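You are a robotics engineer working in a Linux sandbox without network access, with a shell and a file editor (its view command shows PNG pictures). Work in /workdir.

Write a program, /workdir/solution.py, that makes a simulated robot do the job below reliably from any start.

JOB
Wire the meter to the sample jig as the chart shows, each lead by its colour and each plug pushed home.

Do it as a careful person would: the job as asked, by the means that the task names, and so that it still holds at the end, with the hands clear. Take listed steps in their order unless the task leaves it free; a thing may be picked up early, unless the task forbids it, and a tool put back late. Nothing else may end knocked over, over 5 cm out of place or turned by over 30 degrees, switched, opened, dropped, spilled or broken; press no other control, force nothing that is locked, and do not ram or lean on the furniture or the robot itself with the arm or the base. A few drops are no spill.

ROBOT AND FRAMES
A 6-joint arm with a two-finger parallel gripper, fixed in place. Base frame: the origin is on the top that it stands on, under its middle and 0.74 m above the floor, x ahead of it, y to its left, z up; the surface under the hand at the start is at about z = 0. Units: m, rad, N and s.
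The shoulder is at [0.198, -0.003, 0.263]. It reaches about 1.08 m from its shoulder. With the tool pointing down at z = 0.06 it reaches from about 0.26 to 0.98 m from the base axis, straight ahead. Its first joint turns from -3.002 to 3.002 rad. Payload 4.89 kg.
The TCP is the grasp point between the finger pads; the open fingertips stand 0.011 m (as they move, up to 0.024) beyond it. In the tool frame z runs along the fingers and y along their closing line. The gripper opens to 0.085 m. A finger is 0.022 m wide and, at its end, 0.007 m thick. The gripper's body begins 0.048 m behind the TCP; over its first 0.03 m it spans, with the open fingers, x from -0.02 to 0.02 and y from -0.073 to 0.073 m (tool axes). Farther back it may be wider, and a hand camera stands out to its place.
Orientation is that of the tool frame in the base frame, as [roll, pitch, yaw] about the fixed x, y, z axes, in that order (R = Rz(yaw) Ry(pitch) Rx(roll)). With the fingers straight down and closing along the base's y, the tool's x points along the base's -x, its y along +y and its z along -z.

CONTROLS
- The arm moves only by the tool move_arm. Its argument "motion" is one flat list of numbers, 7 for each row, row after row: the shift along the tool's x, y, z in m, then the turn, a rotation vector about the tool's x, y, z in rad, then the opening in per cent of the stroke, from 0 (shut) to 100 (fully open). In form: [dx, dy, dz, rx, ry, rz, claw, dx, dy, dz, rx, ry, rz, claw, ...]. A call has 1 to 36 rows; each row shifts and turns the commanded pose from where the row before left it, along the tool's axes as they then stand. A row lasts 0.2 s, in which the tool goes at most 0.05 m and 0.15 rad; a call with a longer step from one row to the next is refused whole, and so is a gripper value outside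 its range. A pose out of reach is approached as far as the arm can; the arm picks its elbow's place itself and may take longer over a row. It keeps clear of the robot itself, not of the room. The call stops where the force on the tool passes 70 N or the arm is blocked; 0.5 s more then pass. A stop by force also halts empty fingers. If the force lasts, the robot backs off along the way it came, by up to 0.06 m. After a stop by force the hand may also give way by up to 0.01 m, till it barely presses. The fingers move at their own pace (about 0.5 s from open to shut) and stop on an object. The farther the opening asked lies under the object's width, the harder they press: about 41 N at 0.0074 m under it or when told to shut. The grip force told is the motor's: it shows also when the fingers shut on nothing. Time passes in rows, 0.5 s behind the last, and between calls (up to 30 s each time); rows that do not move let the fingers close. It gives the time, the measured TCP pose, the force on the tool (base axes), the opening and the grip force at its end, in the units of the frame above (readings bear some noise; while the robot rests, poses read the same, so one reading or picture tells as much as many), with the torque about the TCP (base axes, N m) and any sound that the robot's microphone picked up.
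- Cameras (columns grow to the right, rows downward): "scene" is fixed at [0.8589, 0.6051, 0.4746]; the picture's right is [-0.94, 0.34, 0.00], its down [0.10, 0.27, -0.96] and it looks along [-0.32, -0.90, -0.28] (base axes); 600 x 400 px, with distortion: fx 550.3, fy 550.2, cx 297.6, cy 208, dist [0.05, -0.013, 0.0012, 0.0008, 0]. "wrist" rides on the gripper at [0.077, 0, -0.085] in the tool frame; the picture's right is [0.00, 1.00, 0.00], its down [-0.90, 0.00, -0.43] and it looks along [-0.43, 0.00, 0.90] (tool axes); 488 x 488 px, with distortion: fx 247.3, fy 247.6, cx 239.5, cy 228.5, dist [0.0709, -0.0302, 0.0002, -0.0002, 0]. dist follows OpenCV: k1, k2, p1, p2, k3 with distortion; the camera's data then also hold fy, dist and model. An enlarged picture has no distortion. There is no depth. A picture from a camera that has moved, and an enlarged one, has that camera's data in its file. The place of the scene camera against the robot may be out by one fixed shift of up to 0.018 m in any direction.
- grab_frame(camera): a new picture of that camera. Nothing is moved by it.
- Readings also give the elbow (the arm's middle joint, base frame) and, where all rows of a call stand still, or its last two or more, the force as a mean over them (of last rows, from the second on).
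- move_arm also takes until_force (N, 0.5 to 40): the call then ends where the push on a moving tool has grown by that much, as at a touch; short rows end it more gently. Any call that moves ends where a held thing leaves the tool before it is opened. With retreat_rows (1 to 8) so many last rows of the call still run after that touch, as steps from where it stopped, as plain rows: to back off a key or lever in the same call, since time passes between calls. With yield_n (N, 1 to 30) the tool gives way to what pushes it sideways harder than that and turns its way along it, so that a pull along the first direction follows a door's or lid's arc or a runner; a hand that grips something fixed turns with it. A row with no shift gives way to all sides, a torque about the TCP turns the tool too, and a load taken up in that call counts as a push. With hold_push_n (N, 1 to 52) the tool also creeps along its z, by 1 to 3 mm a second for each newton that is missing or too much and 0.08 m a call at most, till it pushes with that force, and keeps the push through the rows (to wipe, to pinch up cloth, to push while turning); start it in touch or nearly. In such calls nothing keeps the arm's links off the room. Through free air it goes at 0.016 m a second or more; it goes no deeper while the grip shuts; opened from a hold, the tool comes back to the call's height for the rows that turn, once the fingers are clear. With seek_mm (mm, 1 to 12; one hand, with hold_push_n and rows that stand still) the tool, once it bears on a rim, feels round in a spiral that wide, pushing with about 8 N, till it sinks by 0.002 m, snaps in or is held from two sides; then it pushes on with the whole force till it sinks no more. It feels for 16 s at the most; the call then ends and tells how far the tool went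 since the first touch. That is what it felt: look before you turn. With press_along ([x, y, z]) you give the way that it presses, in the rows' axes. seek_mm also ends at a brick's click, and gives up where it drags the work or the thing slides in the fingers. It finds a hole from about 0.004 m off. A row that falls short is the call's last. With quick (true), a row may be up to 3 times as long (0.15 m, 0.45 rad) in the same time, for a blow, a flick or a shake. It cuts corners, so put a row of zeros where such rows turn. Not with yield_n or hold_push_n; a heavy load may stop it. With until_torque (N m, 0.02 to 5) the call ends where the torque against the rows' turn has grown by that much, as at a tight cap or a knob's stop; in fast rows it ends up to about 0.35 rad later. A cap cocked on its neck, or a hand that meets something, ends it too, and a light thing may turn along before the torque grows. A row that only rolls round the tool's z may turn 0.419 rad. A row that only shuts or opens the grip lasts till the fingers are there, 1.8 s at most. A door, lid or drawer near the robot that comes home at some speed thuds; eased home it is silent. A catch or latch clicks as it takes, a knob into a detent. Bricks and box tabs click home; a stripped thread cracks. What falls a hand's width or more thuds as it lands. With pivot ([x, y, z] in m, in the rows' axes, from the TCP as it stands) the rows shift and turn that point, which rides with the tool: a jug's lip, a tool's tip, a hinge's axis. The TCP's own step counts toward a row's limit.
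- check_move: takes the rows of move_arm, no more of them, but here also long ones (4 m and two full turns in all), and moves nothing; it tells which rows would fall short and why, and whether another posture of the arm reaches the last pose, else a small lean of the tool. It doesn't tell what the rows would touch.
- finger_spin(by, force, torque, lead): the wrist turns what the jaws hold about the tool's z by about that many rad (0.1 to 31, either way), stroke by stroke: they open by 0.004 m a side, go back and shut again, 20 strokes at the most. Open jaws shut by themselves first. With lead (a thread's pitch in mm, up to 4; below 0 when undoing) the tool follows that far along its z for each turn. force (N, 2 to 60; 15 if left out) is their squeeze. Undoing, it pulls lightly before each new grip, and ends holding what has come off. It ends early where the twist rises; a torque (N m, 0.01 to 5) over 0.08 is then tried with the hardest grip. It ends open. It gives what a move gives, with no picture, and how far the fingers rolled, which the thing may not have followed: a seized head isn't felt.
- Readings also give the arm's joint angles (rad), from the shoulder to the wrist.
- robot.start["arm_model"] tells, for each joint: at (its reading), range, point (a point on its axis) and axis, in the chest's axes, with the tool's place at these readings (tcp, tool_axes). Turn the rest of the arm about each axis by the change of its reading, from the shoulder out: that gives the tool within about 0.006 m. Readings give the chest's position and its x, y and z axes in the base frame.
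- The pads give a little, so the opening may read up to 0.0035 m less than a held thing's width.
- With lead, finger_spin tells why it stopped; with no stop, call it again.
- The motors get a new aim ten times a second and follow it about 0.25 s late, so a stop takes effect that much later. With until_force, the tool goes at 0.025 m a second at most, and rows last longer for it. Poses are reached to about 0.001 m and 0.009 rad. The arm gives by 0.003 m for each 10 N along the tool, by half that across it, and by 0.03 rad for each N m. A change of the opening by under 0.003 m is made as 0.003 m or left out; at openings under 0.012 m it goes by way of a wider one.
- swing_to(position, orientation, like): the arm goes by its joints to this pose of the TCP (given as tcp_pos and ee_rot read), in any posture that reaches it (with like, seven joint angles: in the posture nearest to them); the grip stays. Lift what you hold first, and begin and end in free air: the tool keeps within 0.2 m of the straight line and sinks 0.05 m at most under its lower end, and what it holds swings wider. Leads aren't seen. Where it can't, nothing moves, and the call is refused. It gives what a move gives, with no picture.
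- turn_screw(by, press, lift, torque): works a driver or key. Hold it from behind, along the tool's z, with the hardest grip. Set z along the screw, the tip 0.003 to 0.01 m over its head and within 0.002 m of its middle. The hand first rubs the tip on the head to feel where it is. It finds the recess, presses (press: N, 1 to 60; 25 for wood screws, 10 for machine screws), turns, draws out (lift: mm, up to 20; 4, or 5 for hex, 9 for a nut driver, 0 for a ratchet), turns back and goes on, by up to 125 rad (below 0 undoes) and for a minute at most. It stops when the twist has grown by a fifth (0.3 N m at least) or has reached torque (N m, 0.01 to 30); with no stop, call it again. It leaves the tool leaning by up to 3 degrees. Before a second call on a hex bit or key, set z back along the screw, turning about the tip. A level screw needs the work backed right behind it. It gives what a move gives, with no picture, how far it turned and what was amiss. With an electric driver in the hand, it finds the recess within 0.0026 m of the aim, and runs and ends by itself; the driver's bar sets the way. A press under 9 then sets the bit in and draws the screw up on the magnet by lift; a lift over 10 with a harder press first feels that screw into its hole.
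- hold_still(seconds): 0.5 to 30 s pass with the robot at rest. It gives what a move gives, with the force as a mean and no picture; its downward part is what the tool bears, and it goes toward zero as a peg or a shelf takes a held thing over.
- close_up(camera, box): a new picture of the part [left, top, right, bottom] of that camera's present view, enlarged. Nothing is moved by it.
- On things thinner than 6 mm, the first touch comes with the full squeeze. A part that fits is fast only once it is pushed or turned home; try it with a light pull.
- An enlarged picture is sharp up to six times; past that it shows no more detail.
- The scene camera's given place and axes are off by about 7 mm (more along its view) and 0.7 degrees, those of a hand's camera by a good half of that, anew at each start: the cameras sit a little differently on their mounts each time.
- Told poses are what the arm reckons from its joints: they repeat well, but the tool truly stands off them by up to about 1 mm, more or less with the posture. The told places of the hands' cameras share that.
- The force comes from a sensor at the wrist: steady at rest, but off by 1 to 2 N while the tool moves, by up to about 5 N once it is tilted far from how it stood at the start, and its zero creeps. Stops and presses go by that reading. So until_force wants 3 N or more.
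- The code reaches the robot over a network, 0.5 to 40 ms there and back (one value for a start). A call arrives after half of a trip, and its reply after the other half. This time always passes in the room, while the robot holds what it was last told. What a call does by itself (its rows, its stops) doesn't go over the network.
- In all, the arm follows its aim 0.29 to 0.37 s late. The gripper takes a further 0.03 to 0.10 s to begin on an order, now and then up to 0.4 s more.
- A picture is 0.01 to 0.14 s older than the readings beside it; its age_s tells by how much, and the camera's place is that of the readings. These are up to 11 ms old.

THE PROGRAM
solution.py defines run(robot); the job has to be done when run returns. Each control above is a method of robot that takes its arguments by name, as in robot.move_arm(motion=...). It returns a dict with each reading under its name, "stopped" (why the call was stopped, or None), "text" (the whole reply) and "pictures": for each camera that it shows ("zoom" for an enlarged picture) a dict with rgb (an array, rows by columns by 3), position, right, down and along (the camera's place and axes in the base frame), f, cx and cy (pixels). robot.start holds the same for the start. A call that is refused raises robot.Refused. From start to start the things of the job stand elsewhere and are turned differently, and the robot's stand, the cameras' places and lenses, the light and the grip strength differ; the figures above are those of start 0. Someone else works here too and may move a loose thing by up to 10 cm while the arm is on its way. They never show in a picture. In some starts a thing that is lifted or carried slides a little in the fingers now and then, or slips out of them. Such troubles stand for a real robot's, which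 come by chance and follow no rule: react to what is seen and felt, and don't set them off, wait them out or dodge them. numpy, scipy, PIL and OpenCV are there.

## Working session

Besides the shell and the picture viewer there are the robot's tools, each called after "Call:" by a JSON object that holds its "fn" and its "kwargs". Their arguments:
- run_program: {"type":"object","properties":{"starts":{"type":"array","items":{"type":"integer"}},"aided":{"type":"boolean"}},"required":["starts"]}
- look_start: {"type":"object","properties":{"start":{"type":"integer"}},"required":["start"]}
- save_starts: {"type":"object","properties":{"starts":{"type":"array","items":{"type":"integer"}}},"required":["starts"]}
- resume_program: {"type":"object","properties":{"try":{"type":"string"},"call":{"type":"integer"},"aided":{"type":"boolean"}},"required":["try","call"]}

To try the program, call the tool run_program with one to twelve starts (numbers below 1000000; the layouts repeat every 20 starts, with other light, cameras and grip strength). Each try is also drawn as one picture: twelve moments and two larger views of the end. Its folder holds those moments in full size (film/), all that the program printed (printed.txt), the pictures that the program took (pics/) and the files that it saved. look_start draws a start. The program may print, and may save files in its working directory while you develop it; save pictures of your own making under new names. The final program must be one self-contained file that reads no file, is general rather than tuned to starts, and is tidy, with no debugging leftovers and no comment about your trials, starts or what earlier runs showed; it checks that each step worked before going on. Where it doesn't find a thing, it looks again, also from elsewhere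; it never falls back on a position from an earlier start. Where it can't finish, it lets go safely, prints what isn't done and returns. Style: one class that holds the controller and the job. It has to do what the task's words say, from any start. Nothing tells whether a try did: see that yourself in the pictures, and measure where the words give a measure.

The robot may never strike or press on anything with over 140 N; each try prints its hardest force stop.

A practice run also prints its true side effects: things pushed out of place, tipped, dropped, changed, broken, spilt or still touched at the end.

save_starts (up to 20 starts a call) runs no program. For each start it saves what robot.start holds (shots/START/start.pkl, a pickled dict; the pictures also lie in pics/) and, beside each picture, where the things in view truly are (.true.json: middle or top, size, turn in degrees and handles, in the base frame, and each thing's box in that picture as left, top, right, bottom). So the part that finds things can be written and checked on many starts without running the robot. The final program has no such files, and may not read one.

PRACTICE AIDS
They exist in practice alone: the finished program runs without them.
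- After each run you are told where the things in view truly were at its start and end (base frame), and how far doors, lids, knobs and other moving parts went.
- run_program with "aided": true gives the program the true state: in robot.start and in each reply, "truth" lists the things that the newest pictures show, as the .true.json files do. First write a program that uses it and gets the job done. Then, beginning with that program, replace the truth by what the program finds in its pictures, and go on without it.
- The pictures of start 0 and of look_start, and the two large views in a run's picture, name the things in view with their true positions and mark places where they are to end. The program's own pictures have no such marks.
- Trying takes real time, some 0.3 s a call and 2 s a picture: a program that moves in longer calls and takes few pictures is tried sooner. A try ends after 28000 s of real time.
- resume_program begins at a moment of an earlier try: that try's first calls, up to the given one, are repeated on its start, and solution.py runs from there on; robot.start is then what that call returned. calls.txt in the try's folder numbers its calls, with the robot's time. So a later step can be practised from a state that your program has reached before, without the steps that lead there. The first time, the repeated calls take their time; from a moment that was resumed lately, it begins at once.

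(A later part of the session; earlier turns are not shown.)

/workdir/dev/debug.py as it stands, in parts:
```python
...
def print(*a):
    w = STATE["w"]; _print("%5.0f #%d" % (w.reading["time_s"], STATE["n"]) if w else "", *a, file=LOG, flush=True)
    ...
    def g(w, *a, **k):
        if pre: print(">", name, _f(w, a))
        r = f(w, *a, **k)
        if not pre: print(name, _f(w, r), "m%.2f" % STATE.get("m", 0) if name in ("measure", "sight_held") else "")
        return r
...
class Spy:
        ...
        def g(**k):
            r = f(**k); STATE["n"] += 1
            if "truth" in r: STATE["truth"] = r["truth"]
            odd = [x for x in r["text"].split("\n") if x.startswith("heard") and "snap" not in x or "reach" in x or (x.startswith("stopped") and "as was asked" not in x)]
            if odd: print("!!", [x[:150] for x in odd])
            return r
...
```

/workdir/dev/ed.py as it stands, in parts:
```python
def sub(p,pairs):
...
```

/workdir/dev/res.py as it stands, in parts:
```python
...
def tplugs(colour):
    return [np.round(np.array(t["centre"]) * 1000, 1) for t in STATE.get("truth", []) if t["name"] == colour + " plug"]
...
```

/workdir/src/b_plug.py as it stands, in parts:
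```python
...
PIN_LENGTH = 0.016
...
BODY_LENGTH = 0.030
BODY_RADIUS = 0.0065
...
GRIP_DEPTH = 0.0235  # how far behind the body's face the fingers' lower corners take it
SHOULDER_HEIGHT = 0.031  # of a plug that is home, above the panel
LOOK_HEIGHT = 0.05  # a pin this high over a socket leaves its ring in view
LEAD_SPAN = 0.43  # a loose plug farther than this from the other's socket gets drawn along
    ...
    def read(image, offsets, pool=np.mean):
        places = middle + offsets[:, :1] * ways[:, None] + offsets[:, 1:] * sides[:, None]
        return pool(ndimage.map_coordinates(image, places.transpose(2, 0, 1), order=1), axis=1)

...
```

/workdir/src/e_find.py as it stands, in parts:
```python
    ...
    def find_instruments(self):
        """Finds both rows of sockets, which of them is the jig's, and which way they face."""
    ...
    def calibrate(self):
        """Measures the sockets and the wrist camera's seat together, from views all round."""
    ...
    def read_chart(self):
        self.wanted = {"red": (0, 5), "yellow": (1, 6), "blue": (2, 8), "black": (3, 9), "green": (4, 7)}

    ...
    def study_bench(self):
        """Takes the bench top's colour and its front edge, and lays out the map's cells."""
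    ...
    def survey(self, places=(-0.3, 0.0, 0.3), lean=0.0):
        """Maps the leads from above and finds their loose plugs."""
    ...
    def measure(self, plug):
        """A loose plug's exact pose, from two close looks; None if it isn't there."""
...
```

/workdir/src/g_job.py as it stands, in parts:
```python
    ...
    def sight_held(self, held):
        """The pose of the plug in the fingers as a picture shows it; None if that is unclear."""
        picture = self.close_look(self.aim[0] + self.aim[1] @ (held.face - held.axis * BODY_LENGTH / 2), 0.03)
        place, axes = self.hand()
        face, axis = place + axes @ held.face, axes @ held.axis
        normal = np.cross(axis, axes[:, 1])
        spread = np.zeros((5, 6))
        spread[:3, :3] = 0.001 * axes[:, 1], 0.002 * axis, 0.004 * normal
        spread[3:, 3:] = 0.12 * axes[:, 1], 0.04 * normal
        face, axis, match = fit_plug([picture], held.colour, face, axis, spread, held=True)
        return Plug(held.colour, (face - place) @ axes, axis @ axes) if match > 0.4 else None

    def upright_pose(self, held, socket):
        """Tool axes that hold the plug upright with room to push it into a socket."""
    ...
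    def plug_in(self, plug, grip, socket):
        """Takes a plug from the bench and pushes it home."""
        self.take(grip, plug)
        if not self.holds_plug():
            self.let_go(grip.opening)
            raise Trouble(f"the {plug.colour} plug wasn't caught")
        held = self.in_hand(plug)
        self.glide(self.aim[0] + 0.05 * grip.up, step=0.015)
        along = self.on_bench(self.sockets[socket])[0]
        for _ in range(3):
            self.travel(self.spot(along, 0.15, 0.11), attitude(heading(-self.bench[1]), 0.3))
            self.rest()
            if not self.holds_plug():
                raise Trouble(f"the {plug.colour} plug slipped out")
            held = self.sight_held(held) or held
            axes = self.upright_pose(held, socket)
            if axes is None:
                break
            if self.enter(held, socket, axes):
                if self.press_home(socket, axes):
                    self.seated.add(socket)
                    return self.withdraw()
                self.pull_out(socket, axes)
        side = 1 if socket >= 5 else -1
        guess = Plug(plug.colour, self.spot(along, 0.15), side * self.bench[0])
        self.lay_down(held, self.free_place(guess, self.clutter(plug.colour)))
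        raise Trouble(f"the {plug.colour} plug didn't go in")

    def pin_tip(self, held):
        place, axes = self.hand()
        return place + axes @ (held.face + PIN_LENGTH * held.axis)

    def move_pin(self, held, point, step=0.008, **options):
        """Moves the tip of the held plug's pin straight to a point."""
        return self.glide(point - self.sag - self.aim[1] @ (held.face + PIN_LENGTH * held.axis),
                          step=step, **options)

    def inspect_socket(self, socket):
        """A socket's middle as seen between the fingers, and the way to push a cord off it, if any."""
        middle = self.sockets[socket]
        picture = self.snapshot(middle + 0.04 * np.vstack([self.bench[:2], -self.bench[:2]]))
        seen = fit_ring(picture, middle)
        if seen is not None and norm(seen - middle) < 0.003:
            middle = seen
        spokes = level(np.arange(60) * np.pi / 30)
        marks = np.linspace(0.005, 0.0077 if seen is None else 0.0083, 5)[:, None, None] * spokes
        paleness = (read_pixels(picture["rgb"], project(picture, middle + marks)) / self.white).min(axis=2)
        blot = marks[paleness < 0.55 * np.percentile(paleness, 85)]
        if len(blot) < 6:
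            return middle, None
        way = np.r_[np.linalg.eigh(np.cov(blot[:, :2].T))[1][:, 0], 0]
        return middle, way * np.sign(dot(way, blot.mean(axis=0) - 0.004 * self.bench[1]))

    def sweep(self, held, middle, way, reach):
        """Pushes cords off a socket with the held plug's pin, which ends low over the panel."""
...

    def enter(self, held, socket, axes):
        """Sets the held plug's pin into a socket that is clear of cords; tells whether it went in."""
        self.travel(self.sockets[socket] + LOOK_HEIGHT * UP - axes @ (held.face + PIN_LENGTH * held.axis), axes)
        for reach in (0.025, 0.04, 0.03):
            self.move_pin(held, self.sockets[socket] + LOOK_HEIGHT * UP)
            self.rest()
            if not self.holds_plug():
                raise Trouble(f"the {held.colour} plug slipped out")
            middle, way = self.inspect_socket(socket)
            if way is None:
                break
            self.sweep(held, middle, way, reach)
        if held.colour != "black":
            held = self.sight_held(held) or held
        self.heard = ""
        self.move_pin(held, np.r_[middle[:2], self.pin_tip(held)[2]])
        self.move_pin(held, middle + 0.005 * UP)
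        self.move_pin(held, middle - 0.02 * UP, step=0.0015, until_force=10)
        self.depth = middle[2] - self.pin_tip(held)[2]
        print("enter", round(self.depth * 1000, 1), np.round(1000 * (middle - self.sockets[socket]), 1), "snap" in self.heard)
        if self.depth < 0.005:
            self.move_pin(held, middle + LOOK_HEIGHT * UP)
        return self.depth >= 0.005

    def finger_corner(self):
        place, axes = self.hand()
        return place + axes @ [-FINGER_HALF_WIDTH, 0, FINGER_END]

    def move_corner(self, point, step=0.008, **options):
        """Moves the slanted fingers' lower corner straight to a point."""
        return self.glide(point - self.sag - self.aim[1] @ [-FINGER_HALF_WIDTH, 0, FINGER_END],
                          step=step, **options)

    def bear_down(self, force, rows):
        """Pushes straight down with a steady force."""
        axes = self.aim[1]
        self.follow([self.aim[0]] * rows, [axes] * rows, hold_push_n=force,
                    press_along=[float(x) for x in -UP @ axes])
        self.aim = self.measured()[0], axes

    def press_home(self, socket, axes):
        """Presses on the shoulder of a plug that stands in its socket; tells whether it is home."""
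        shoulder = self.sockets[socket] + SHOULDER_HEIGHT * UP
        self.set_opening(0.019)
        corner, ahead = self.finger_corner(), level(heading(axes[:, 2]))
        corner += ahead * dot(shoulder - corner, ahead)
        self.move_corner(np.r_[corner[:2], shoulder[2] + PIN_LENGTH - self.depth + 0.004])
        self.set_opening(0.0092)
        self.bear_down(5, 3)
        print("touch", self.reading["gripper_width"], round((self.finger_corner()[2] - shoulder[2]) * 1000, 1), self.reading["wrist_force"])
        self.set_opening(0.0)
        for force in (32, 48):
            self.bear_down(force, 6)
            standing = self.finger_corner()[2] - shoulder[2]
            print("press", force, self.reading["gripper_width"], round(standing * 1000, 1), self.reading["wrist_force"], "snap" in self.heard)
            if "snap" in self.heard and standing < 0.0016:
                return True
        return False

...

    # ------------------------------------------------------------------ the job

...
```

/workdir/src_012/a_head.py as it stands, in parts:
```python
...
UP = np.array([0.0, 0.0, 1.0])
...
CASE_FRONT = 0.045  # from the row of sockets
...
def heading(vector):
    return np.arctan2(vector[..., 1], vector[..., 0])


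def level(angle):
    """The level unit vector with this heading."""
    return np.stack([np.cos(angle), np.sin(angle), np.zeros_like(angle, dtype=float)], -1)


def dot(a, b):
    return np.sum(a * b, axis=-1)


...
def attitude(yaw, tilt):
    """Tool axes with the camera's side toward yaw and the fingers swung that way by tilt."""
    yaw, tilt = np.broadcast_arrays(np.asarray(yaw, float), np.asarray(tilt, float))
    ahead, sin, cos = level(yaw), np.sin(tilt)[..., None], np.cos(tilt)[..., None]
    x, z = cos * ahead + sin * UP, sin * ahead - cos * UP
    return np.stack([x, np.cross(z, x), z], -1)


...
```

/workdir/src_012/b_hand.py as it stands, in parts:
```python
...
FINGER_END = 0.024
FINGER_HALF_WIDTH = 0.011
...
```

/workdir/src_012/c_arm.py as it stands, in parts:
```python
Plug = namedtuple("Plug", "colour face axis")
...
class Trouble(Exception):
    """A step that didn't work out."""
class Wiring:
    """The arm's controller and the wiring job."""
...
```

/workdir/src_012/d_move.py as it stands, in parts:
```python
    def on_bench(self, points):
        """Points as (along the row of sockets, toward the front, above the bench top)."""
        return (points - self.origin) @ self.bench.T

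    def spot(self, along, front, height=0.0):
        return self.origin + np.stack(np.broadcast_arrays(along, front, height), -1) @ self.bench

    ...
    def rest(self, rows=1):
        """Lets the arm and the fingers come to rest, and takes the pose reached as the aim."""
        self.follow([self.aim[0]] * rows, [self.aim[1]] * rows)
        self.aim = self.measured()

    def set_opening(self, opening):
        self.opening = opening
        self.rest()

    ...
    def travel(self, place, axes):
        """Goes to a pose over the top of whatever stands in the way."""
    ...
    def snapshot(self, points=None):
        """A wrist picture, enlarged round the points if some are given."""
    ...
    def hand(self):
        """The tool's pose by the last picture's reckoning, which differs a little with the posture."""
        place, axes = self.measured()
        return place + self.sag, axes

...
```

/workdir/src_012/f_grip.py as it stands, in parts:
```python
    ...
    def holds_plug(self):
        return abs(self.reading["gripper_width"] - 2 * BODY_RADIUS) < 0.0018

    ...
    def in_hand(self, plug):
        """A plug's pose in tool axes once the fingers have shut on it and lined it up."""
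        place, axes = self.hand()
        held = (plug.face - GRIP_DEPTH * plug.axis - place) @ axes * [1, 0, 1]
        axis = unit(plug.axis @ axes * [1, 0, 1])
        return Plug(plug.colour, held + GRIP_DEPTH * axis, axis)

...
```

View /workdir/o.png

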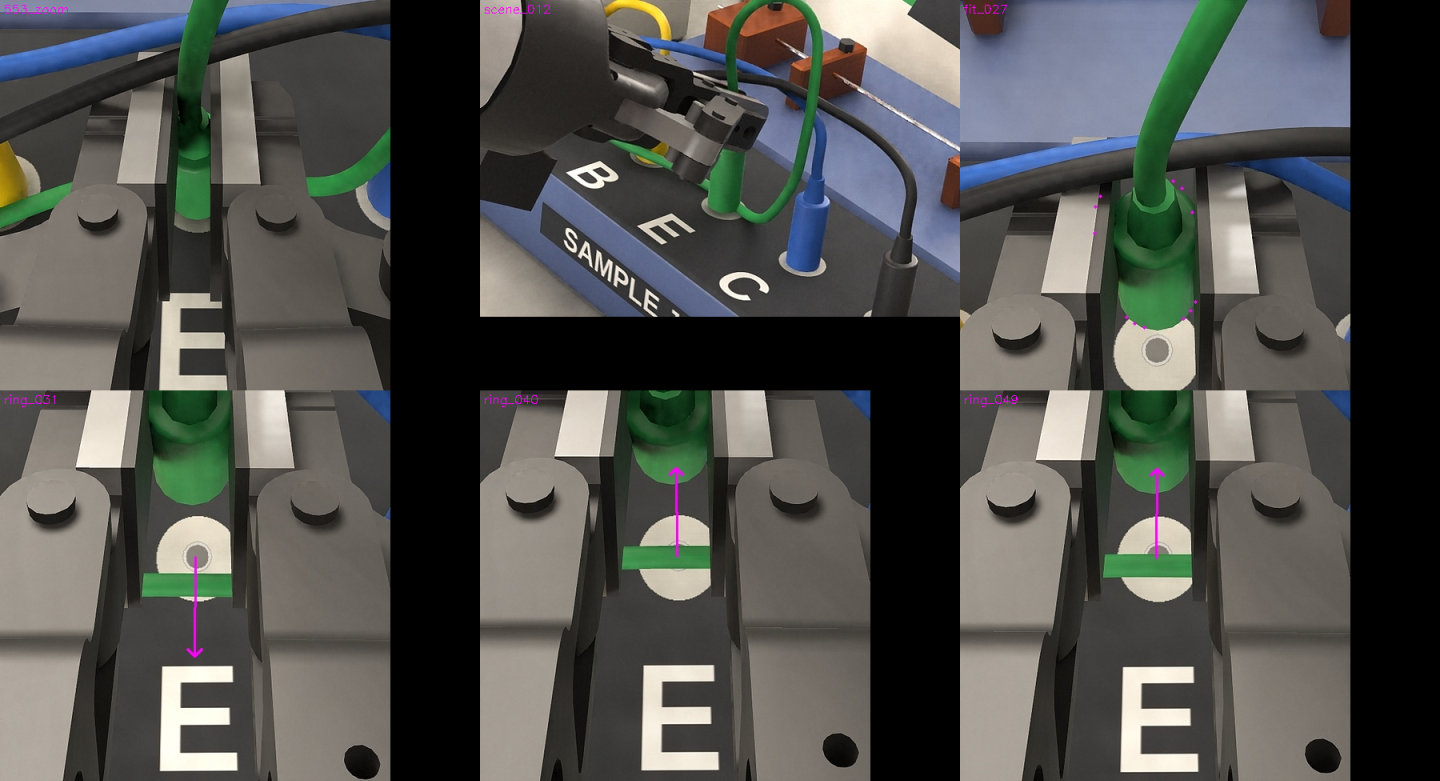

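```bash
cd /workdir && python - <<'E'
exec(open('dev/ed.py').read())
sub('src/g_job.py',[
(('        along = self.on_bench(self.sockets[socket])[0]\n        for _ in range(3):','        side = 1 if'),'''        along = self.on_bench(self.sockets[socket])[0]
        for attempt in range(4):
            self.travel(self.spot(along, 0.15, 0.13), attitude(heading(-self.bench[1]), 0.3))
            self.rest()
            self.expect_plug(held)
            held = self.sight_held(held)
            axes = self.upright_pose(held, socket)
            if axes is None:
                break
            depth = self.enter(held, socket, axes, attempt)
            if depth < LEAST_DEPTH:
                self.back_off(0.04)
            elif self.press_home(socket, depth):
                self.seated.add(socket)
                return self.withdraw()
            else:
                held = self.pull_out(held.colour, socket)
'''),
('''        return Plug(held.colour, (face - place) @ axes, axis @ axes) if match > 0.4 else None
''','''        return Plug(held.colour, (face - place) @ axes, axis @ axes) if match > 0.45 else held

    def expect_plug(self, held):
        if not self.holds_plug():
            raise Trouble(f"the {held.colour} plug slipped out")
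'''),
('''"""The pose of the plug in the fingers as a picture shows it; None if that is unclear."""''','''"""The pose of the plug in the fingers, corrected by a picture if that shows it clearly."""'''),
(('        blot = marks[paleness','        if len(blot)'),'''        place, axes = self.hand()
        eye, targets = (picture["position"] - place) @ axes, (middle + marks - place) @ axes
        between = eye[1] + (targets[..., 1] - eye[1]) * (FINGER_END - eye[2]) / (targets[..., 2] - eye[2])
        blot = marks[(paleness < 0.55 * np.percentile(paleness, 85)) & (np.abs(between) < 0.0045)]
'''),
(('    def enter(','    def finger_corner'),'''    def enter(self, held, socket, axes, attempt):
        """Clears a socket of cords and sets the held plug's pin into it; tells how deep it went."""
        self.travel(self.sockets[socket] + LOOK_HEIGHT * UP - axes @ (held.face + PIN_LENGTH * held.axis), axes)
        self.rest()
        self.expect_plug(held)
        if held.colour != "black":
            held = self.sight_held(held)
        middle, way = self.inspect_socket(socket)
        if attempt and (way is None or attempt > 1):
            way = self.bench[1] * (-1) ** attempt
        if way is not None:
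            self.sweep(held, middle, way, 0.04 if attempt else 0.03)
        self.heard = ""
        self.move_pin(held, np.r_[middle[:2], self.pin_tip(held)[2]])
        self.move_pin(held, middle + 0.005 * UP)
        self.move_pin(held, middle - 0.02 * UP, step=0.0015, until_force=10)
        self.expect_plug(held)
        print("enter", round((middle[2] - self.pin_tip(held)[2]) * 1000, 1), np.round(1000 * (middle - self.sockets[socket]), 1), "snap" in self.heard)
        return middle[2] - self.pin_tip(held)[2]

'''),
(('    def press_home','    # ------------------------------------------------------------------ the job'),'''    def press_home(self, socket, depth):
        """Presses on the shoulder of a plug that stands in its socket; tells whether it is home."""
        shoulder = self.sockets[socket] + SHOULDER_HEIGHT * UP
        self.set_opening(0.019)
        corner, ahead = self.finger_corner(), level(heading(self.aim[1][:, 2]))
        corner += ahead * dot(shoulder - corner, ahead)
        self.move_corner(np.r_[corner[:2], shoulder[2] + PIN_LENGTH - depth + 0.004])
        self.set_opening(0.0092)
        self.bear_down(5, 3)
        print("touch", self.reading["gripper_width"], round((self.finger_corner()[2] - shoulder[2]) * 1000, 1), self.reading["wrist_force"])
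        self.set_opening(0.0)
        for force in (32, 50):
            self.bear_down(force, 6)
            loaded = self.finger_corner()[2] - shoulder[2], self.reading["wrist_force"][2]
            self.bear_down(3, 6)
            standing = self.finger_corner()[2] - shoulder[2]
            print("press", force, self.reading["gripper_width"], round(loaded[0] * 1000, 1), loaded[1], round(standing * 1000, 1), self.reading["wrist_force"], "snap" in self.heard)
            if "snap" in self.heard and standing < 0.0014:
                return True
        return False

    def back_off(self, rise):
        """Raises the hand, then draws it out along its fingers from under any cord."""
        self.glide(self.aim[0] + rise * UP, step=0.006)
        self.glide(self.aim[0] - 0.07 * self.aim[1][:, 2], step=0.014)

    def withdraw(self):
        """Lets go of a plug that stands in its socket."""
        self.glide(self.aim[0] + 0.002 * UP)
        self.set_opening(0.021)
        self.back_off(0.0)

    def pull_out(self, colour, socket):
        """Draws a plug that won't go home out of its socket again; gives its pose in the fingers."""
        top = self.finger_corner()
        self.move_corner(top + 0.002 * UP)
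        self.set_opening(0.019)
        face = np.r_[self.sockets[socket][:2], top[2] - BODY_LENGTH]
        self.move_corner(top - (BODY_LENGTH - GRIP_DEPTH) * UP, step=0.004)
        self.set_opening(0.0)
        held = self.in_hand(Plug(colour, face, -UP))
        for rise in (0.006, 0.004, 0.004, 0.006):
            self.glide(self.aim[0] + rise * UP, step=0.002)
            print("pull", self.reading["gripper_width"], self.reading["wrist_force"], self.finger_corner()[2] - top[2])
            if not self.holds_plug():
                self.seated.add(socket)
                self.withdraw()
                raise Trouble(f"the {colour} plug is stuck short of home")
        self.back_off(0.02)
        return held

''')])
sub('src/b_plug.py',[('LOOK_HEIGHT =','LEAST_DEPTH = 0.005  # a pin that has gone this far is in its socket\nLOOK_HEIGHT =')])
s=open('src/f_grip.py').read()
s+='''
    def roll_out(self, plug):
        """Rolls a plug that lies along an instrument's front away from it, under the shut fingertips."""
        along, front, _ = self.on_bench(plug.face - plug.axis * BODY_LENGTH / 2)
        edge = CASE_FRONT + 0.003
        axes = attitude(heading(self.bench[1]), 0.0)
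        start = self.spot(along, edge + FINGER_HALF_WIDTH, 2 * BODY_RADIUS + FINGER_END)
        self.opening = 0.0
        self.travel(start + 0.07 * UP, axes)
        self.snapshot()
        self.glide(start - self.sag + 0.005 * UP, step=0.01)
        if not self.glide(start - self.sag - 0.004 * UP, step=0.001, until_force=3):
            self.glide(self.aim[0] + 0.08 * UP)
            raise Trouble(f"the {plug.colour} plug wasn't felt")
        start = self.aim[0] - 0.0008 * UP
        while front < CASE_FRONT + 0.04:
            roll = np.clip(0.85 * (front - edge), 0.003, 0.017)
            self.glide(start, step=0.002)
            self.glide(start + 2 * roll * self.bench[1], step=0.004)
            print("roll", roll, self.reading["wrist_force"])
            self.glide(self.aim[0] + 0.005 * UP)
            self.glide(start + 0.005 * UP)
            front += roll
        self.glide(self.aim[0] + 0.08 * UP)
'''
open('src/f_grip.py','w').write(s)
E
cat > dev/x2.py <<'E'
def experiment(robot):
    w = STATE["w"] = Wiring(Spy(robot)); w.find_instruments(); w.calibrate(); w.read_chart(); w.study_bench(); w.survey()
    p = min((p for p in sum(w.plugs.values(), []) if abs(w.on_bench(p.face)[0]) < 0.27), key=lambda p: w.on_bench(p.face)[1])
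    p = w.measure(p); g = w.glide
    def glide(*a, **k):
        r = g(*a, **k)
        if k.get("step", 1) == 0.004 or "step" not in k: w.snapshot(); print(np.round(w.on_bench(w.aim[0]) * 1000), tplugs(p.colour))
        return r
    w.glide = glide
    w.roll_out(p); del w.glide; w.survey()
E
./build.sh dev "dev/lim.py dev/res.py dev/x2.py"
```

```text
1419 solution.py
```

Call:
{"fn": "run_program", "kwargs": {"starts": [0,1], "aided": true}}

```text
start 0: the program ran to its end; ended at 39 s after 28 calls; force stops 0; side effects: none; picture: runs/017_start0/film.png
truly, at the start (base frame, m): red lead middle [0.548, -0.596, 0.003]; red plug middle [0.549, -0.864, 0.007], turned -9.0 degrees; red plug middle [0.546, -0.328, 0.007], turned -135.0 degrees; yellow lead middle [0.572, -0.501, 0.003]; yellow plug middle [0.573, -0.769, 0.006], turned 0.0 degrees; yellow plug middle [0.571, -0.233, 0.006], turned -179.0 degrees; blue lead middle [0.436, -0.404, 0.003]; blue plug middle [0.48, -0.659, 0.006], turned -7.0 degrees; blue plug middle [0.4, -0.144, 0.006], turned -172.0 degrees; black lead middle [0.454, -0.494, 0.004]; black plug middle [0.446, -0.759, 0.006], turned 180.0 degrees; black plug middle [0.461, -0.229, 0.006], turned 6.0 degrees; green lead middle [0.391, -0.533, 0.003]; green plug middle [0.401, -0.801, 0.007], turned -174.0 degrees; green plug middle [0.382, -0.265, 0.007], turned -3.0 degrees; wiring chart middle [0.066, -0.514, 0.133], turned 91.0 degrees
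truly, at the end (base frame, m): red lead middle [0.548, -0.596, 0.003]; red plug middle [0.549, -0.864, 0.007], turned -9.0 degrees; red plug middle [0.546, -0.328, 0.007], turned -135.0 degrees; yellow lead middle [0.572, -0.501, 0.003]; yellow plug middle [0.573, -0.769, 0.006], turned 0.0 degrees; yellow plug middle [0.571, -0.233, 0.006], turned -179.0 degrees; blue lead middle [0.436, -0.404, 0.003]; blue plug middle [0.48, -0.659, 0.006], turned -7.0 degrees; blue plug middle [0.4, -0.144, 0.006], turned -172.0 degrees; black lead middle [0.454, -0.494, 0.004]; black plug middle [0.446, -0.759, 0.006], turned 180.0 degrees; black plug middle [0.461, -0.229, 0.006], turned 6.0 degrees; green lead middle [0.391, -0.533, 0.003]; green plug middle [0.401, -0.801, 0.007], turned -174.0 degrees; green plug middle [0.382, -0.265, 0.007], turned -3.0 degrees
nch(); w.survey()
                                                                                                               ~~~~~~~~^^
  File "solution.py", line 1344, in survey
    _survey(w, *a, **k)
    ~~~~~~~^^^^^^^^^^^^
  File "solution.py", line 758, in survey
    self.add_to_map(self.close_look(target, 0.23))
    ~~~~~~~~~~~~~~~^^^^^^^^^^^^^^^^^^^^^^^^^^^^^^^
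  File "solution.py", line 777, in add_to_map
    self.maps["dark" if colour == "black" else colour][part][better] = read_pixels(share, pixels)[better]
    ~~~~~~~~~^^^^^^^^^^^^^^^^^^^^^^^^^^^^^^^^^^^^^^^^^
KeyError: 'brass'

start 1: the program ran to its end; ended at 38 s after 28 calls; force stops 0; side effects: none; picture: runs/017_start1/film.png
truly, at the start (base frame, m): red lead middle [0.607, -0.458, 0.003]; red plug middle [0.596, -0.726, 0.007], turned -11.0 degrees; red plug middle [0.619, -0.19, 0.007], turned -118.0 degrees; yellow lead middle [0.433, -0.557, 0.003]; yellow plug middle [0.431, -0.825, 0.006], turned -1.0 degrees; yellow plug middle [0.434, -0.289, 0.006], turned 179.0 degrees; blue lead middle [0.537, -0.452, 0.003]; blue plug middle [0.541, -0.72, 0.006], turned 0.0 degrees; blue plug middle [0.533, -0.184, 0.006], turned -179.0 degrees; black lead middle [0.444, -0.354, 0.003]; black plug middle [0.471, -0.621, 0.007], turned -164.0 degrees; black plug middle [0.415, -0.088, 0.007], turned -171.0 degrees; green lead middle [0.479, -0.457, 0.003]; green plug middle [0.498, -0.724, 0.007], turned -172.0 degrees; green plug middle [0.458, -0.19, 0.007], turned -116.0 degrees; wiring chart middle [0.126, -0.354, 0.133], turned 92.0 degrees
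truly, at the end (base frame, m): red lead middle [0.607, -0.458, 0.003]; red plug middle [0.596, -0.726, 0.007], turned -11.0 degrees; red plug middle [0.619, -0.19, 0.007], turned -118.0 degrees; yellow lead middle [0.433, -0.557, 0.003]; yellow plug middle [0.431, -0.825, 0.006], turned -1.0 degrees; yellow plug middle [0.434, -0.289, 0.006], turned 179.0 degrees; blue lead middle [0.537, -0.452, 0.003]; blue plug middle [0.541, -0.72, 0.006], turned 0.0 degrees; blue plug middle [0.533, -0.184, 0.006], turned -179.0 degrees; black lead middle [0.444, -0.354, 0.003]; black plug middle [0.471, -0.621, 0.007], turned -164.0 degrees; black plug middle [0.415, -0.088, 0.007], turned -171.0 degrees; green lead middle [0.479, -0.457, 0.003]; green plug middle [0.498, -0.724, 0.007], turned -172.0 degrees; green plug middle [0.458, -0.19, 0.007], turned -116.0 degrees
nch(); w.survey()
                                                                                                               ~~~~~~~~^^
  File "solution.py", line 1344, in survey
    _survey(w, *a, **k)
    ~~~~~~~^^^^^^^^^^^^
  File "solution.py", line 758, in survey
    self.add_to_map(self.close_look(target, 0.23))
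    ~~~~~~~~~~~~~~~^^^^^^^^^^^^^^^^^^^^^^^^^^^^^^^
  File "solution.py", line 777, in add_to_map
    self.maps["dark" if colour == "black" else colour][part][better] = read_pixels(share, pixels)[better]
    ~~~~~~~~~^^^^^^^^^^^^^^^^^^^^^^^^^^^^^^^^^^^^^^^^^
KeyError: 'brass'
```

```bash
cd /workdir && for d in runs/017*; do cat $d/log.txt | cut -c1-150; done
```

```text
   39 #28 Traceback (most recent call last):
  File "solution.py", line 1407, in run
    try: experiment(robot)
         ~~~~~~~~~~^^^^^^^
  File "solution.py", line 1411, in experiment
    w = STATE["w"] = Wiring(Spy(robot)); w.find_instruments(); w.calibrate(); w.read_chart(); w.study_bench(); w.survey()
                                                                                                               ~~~~~~~~^^
  File "solution.py", line 1344, in survey
    _survey(w, *a, **k)
    ~~~~~~~^^^^^^^^^^^^
  File "solution.py", line 758, in survey
    self.add_to_map(self.close_look(target, 0.23))
    ~~~~~~~~~~~~~~~^^^^^^^^^^^^^^^^^^^^^^^^^^^^^^^
  File "solution.py", line 777, in add_to_map
    self.maps["dark" if colour == "black" else colour][part][better] = read_pixels(share, pixels)[better]
    ~~~~~~~~~^^^^^^^^^^^^^^^^^^^^^^^^^^^^^^^^^^^^^^^^^
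KeyError: 'brass'

   38 #28 Traceback (most recent call last):
  File "solution.py", line 1407, in run
    try: experiment(robot)
         ~~~~~~~~~~^^^^^^^
  File "solution.py", line 1411, in experiment
    w = STATE["w"] = Wiring(Spy(robot)); w.find_instruments(); w.calibrate(); w.read_chart(); w.study_bench(); w.survey()
                                                                                                               ~~~~~~~~^^
  File "solution.py", line 1344, in survey
    _survey(w, *a, **k)
    ~~~~~~~^^^^^^^^^^^^
  File "solution.py", line 758, in survey
    self.add_to_map(self.close_look(target, 0.23))
    ~~~~~~~~~~~~~~~^^^^^^^^^^^^^^^^^^^^^^^^^^^^^^^
  File "solution.py", line 777, in add_to_map
    self.maps["dark" if colour == "black" else colour][part][better] = read_pixels(share, pixels)[better]
    ~~~~~~~~~^^^^^^^^^^^^^^^^^^^^^^^^^^^^^^^^^^^^^^^^^
KeyError: 'brass'
```

```bash
cd /workdir && ls && wc -l src/*.py dev/*.py && cat build.sh && cat src/a_head.py src/b_hand.py
```

```text
__pycache__
build.sh
dev
o.png
pics
runs
shots
solution.py
src
src_012
start0
view
   162 src/a_head.py
    33 src/b_hand.py
   139 src/b_plug.py
    94 src/c_arm.py
   196 src/d_move.py
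   202 src/e_find.py
   217 src/f_grip.py
   258 src/g_job.py
    58 dev/base.py
    32 dev/collect.py
    89 dev/debug.py
    13 dev/e1.py
    14 dev/e2.py
    23 dev/e3.py
     7 dev/e4.py
     8 dev/ed.py
    22 dev/geo.py
    25 dev/kin.py
    38 dev/lib.py
     1 dev/lim.py
    10 dev/mo.py
    13 dev/mont.py
    18 dev/res.py
    66 dev/rings.py
    14 dev/slide.py
     8 dev/st.py
     6 dev/t1.py
    12 dev/t10.py
    22 dev/t11.py
    40 dev/t2.py
    12 dev/t3.py
    29 dev/t4.py
    19 dev/t5.py
    29 dev/t6.py
     9 dev/t7.py
     9 dev/t8.py
    13 dev/x1.py
    10 dev/x2.py
  1970 total
#!/bin/bash
cd /workdir; cat src/[a-z]_*.py > solution.py
if [ "$1" != final ]; then cat dev/debug.py $2 >> solution.py; fi
python -m py_compile solution.py && wc -l solution.py
"""Wires a meter to a sample jig with five banana leads, as the chart behind them shows."""

from collections import namedtuple

import cv2
import numpy as np
from scipy import ndimage
from scipy.optimize import least_squares, linear_sum_assignment
from scipy.spatial.transform import Rotation

UP = np.array([0.0, 0.0, 1.0])
STROKE = 0.085

# The two instruments: each has a row of five ringed sockets on a level panel.
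PITCH = 0.045
RING_RADIUS = 0.009
PANEL_HEIGHT = 0.0484
CASE_HALF_LENGTH = 0.1225
CASE_FRONT = 0.045  # from the row of sockets
CASE_BACK = -0.145
CLAMP_HEIGHT = 0.09


def unit(vector):
    vector = np.asarray(vector, float)
    return vector / np.maximum(np.linalg.norm(vector, axis=-1, keepdims=True), 1e-12)


def norm(vector):
    return np.linalg.norm(vector, axis=-1)


def wrap(angle):
    return (angle + np.pi) % (2 * np.pi) - np.pi


def heading(vector):
    return np.arctan2(vector[..., 1], vector[..., 0])


def level(angle):
    """The level unit vector with this heading."""
    return np.stack([np.cos(angle), np.sin(angle), np.zeros_like(angle, dtype=float)], -1)


def dot(a, b):
    return np.sum(a * b, axis=-1)


def turned(vector, axis, angle):
    """The vector turned about a unit axis."""
    angle = np.asarray(angle)[..., None]
    along = axis * dot(axis, vector)[..., None]
    return along + (vector - along) * np.cos(angle) + np.cross(axis, vector) * np.sin(angle)


def angle_about(a, b, axis):
    """The turn about a unit axis that takes a to b."""
    return np.arctan2(dot(np.cross(a, b), axis), dot(a, b) - dot(a, axis) * dot(b, axis))


def attitude(yaw, tilt):
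    """Tool axes with the camera's side toward yaw and the fingers swung that way by tilt."""
    yaw, tilt = np.broadcast_arrays(np.asarray(yaw, float), np.asarray(tilt, float))
    ahead, sin, cos = level(yaw), np.sin(tilt)[..., None], np.cos(tilt)[..., None]
    x, z = cos * ahead + sin * UP, sin * ahead - cos * UP
    return np.stack([x, np.cross(z, x), z], -1)


def project(picture, points):
    """Pixel places of points given in the base frame."""
    local = (np.asarray(points, float) - picture["position"]) @ camera_axes(picture).T
    depth = np.maximum(local[..., 2], 1e-6)
    x, y = local[..., 0] / depth, local[..., 1] / depth
    k1, k2, p1, p2, k3 = picture.get("dist", np.zeros(5))
    r2 = np.minimum(x * x + y * y, 2.3)
    gain = 1 + r2 * (k1 + r2 * (k2 + r2 * k3))
    x, y = (x * gain + 2 * p1 * x * y + p2 * (r2 + 2 * x * x),
            y * gain + 2 * p2 * x * y + p1 * (r2 + 2 * y * y))
    return np.stack([picture["cx"] + picture["f"] * x,
                     picture["cy"] + picture.get("fy", picture["f"]) * y], -1)


def camera_axes(picture):
    return np.array([picture["right"], picture["down"], picture["along"]])


def remounted(picture, tool_axes, error):
    """The picture with its camera shifted and turned on the hand by error (six numbers)."""
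    turn = Rotation.from_rotvec(tool_axes @ error[3:]).as_matrix()
    right, down, along = camera_axes(picture) @ turn.T
    return dict(picture, position=picture["position"] + tool_axes @ error[:3],
                right=right, down=down, along=along)


def read_pixels(image, pixels):
    """Values of an image on a two-dimensional array of pixel places; zero outside it."""
    pixels = np.clip(pixels, -1e4, 1e4).astype(np.float32)
    return cv2.remap(image, pixels[..., 0], pixels[..., 1], cv2.INTER_LINEAR)


def in_view(picture, points, margin=0):
    pixels = project(picture, points)
    size = np.array(picture["rgb"].shape[1::-1])
    return np.all((pixels >= margin) & (pixels <= size - 1 - margin), axis=-1)


def plane_grid(origin, first, second, first_span, second_span, step):
    """Points of a plane, laid out as an image: rows along first, columns along second."""
    rows, columns = (np.arange(*span, step) for span in (first_span, second_span))
    return origin + rows[:, None, None] * first + columns[None, :, None] * second


def find_rings(picture, centre, reach, height):
    """Places of the socket rings that a picture shows round a centre."""
    span = (-reach, reach)
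    grid = plane_grid(np.array([centre[0], centre[1], height]), *np.eye(3)[:2], span, span, 0.001)
    grey = read_pixels(picture["rgb"], project(picture, grid)).min(axis=2).astype(np.float32)
    radius = np.hypot(*np.mgrid[-16:17, -16:17]) * 0.001
    ring = ((radius < RING_RADIUS) - 0.6 * (radius < 0.0033)).astype(np.float32)
    match = cv2.matchTemplate(grey, cv2.GaussianBlur(ring, (0, 0), 1.2), cv2.TM_CCOEFF_NORMED)
    match = np.pad(match, 16)
    return grid[(match == ndimage.maximum_filter(match, 15)) & (match > 0.85)]


def fit_ring(picture, centre):
    """The exact middle of the ring near centre, at that height; None if it isn't clearly seen."""
    centre = np.array(centre, float)
    grey = picture["rgb"].astype(np.float32).min(axis=2)
    spokes = level(np.linspace(0, 2 * np.pi, 72, endpoint=False))
    radii = np.arange(0.005, 0.014, 0.0001)
    design = np.c_[spokes[:, :2], np.ones(len(spokes))]
    for _ in range(4):
        points = centre + spokes[:, None] * radii[:, None]
        profile = read_pixels(grey, project(picture, points))
        bright, dark = np.percentile(profile[:, :10], 60), np.median(profile[:, -10:])
        if bright < 1.5 * dark + 10:
            return None
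        share = np.clip(2 * (profile - dark) / (bright - dark) - 0.5, 0, 1)
        edge = radii[0] + share.sum(axis=1) * 0.0001
        weight = in_view(picture, points).all(axis=1) * (np.abs(edge - RING_RADIUS) < 0.0035) * 1.0
        usable = weight.copy()
        for _ in range(6):
            fit = np.linalg.lstsq(design * weight[:, None], edge * weight, rcond=None)[0]
            miss = edge - design @ fit
            weight = usable / (1 + (miss / 0.0002) ** 2)
        centre[:2] += fit[:2]
    good = np.mean(usable * (np.abs(miss) < 0.0003)) > 0.7 and abs(fit[2] - RING_RADIUS) < 0.0008
    return centre if good else None


def find_rows(rings):
    """Full rows of five evenly spaced sockets among the rings."""
    rows = []
    for i, first in enumerate(rings):
        for last in rings[:i]:
            if abs(norm(last - first) - 4 * PITCH) < 0.4 * PITCH:
                row = np.linspace(first, last, 5)
                if norm(row[:, None] - rings).min(axis=1).max() < 0.004:
                    rows.append(row)
    return rows


# The hand, in tool axes.
CAMERA_PLACE = np.array([0.077, 0.0, -0.085])
SIGHT = unit([-0.17, 0.0, 1.0])  # a line of sight that passes clear of the fingers
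FINGER_END = 0.024
FINGER_HALF_WIDTH = 0.011
FINGER_THICKNESS = 0.0075
ROBOT_STAND = np.array([[[-0.2, -0.2, -1], [0.22, 0.2, 0.11]]])
TRAVEL_GAP = 0.06
VIEW_GAP = 0.03


def hand_spheres(opening):
    """Spheres (x, y, z, radius) that cover the hand at a small opening."""
    pad = opening / 2
    half = [(x, pad + 0.0035, 0.020, 0.004) for x in (-0.0075, 0.0075)]
    half += [(x, pad + 0.007, z, 0.007) for x in (-0.005, 0.005) for z in (0.012, 0.002, -0.009)]
    for share in np.linspace(0, 1, 5):
        y, z = pad + 0.024 + share * (0.033 - pad), -0.027 - 0.042 * share
        half += [(x, y, z, 0.008) for x in (-0.006, 0.006)]
    half += [(x, 0.012, z, 0.011) for x in (-0.009, 0.009) for z in (-0.028, -0.048, -0.068)]
    half += [(0, 0.026, -0.085, 0.018), (-0.042, 0.008, -0.092, 0.013), (-0.042, 0.008, -0.112, 0.013)]
    spheres = half + [(x, -y, z, r) for x, y, z, r in half]
    spheres += [(0, 0, z, 0.041) for z in (-0.125, -0.16, -0.2)]
    spheres += [(0.079, 0, -0.099, 0.021), (0.053, 0, -0.115, 0.011), (0, 0, -0.255, 0.055)]
    return np.array(spheres)


def box_distance(points, boxes):
    """Distance of points from the nearest of some boxes, each given as (low corner, high corner)."""
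    over = np.maximum(boxes[:, 0] - points[..., None, :], points[..., None, :] - boxes[:, 1])
    return (norm(np.maximum(over, 0)) + np.minimum(over.max(axis=-1), 0)).min(axis=-1)
```

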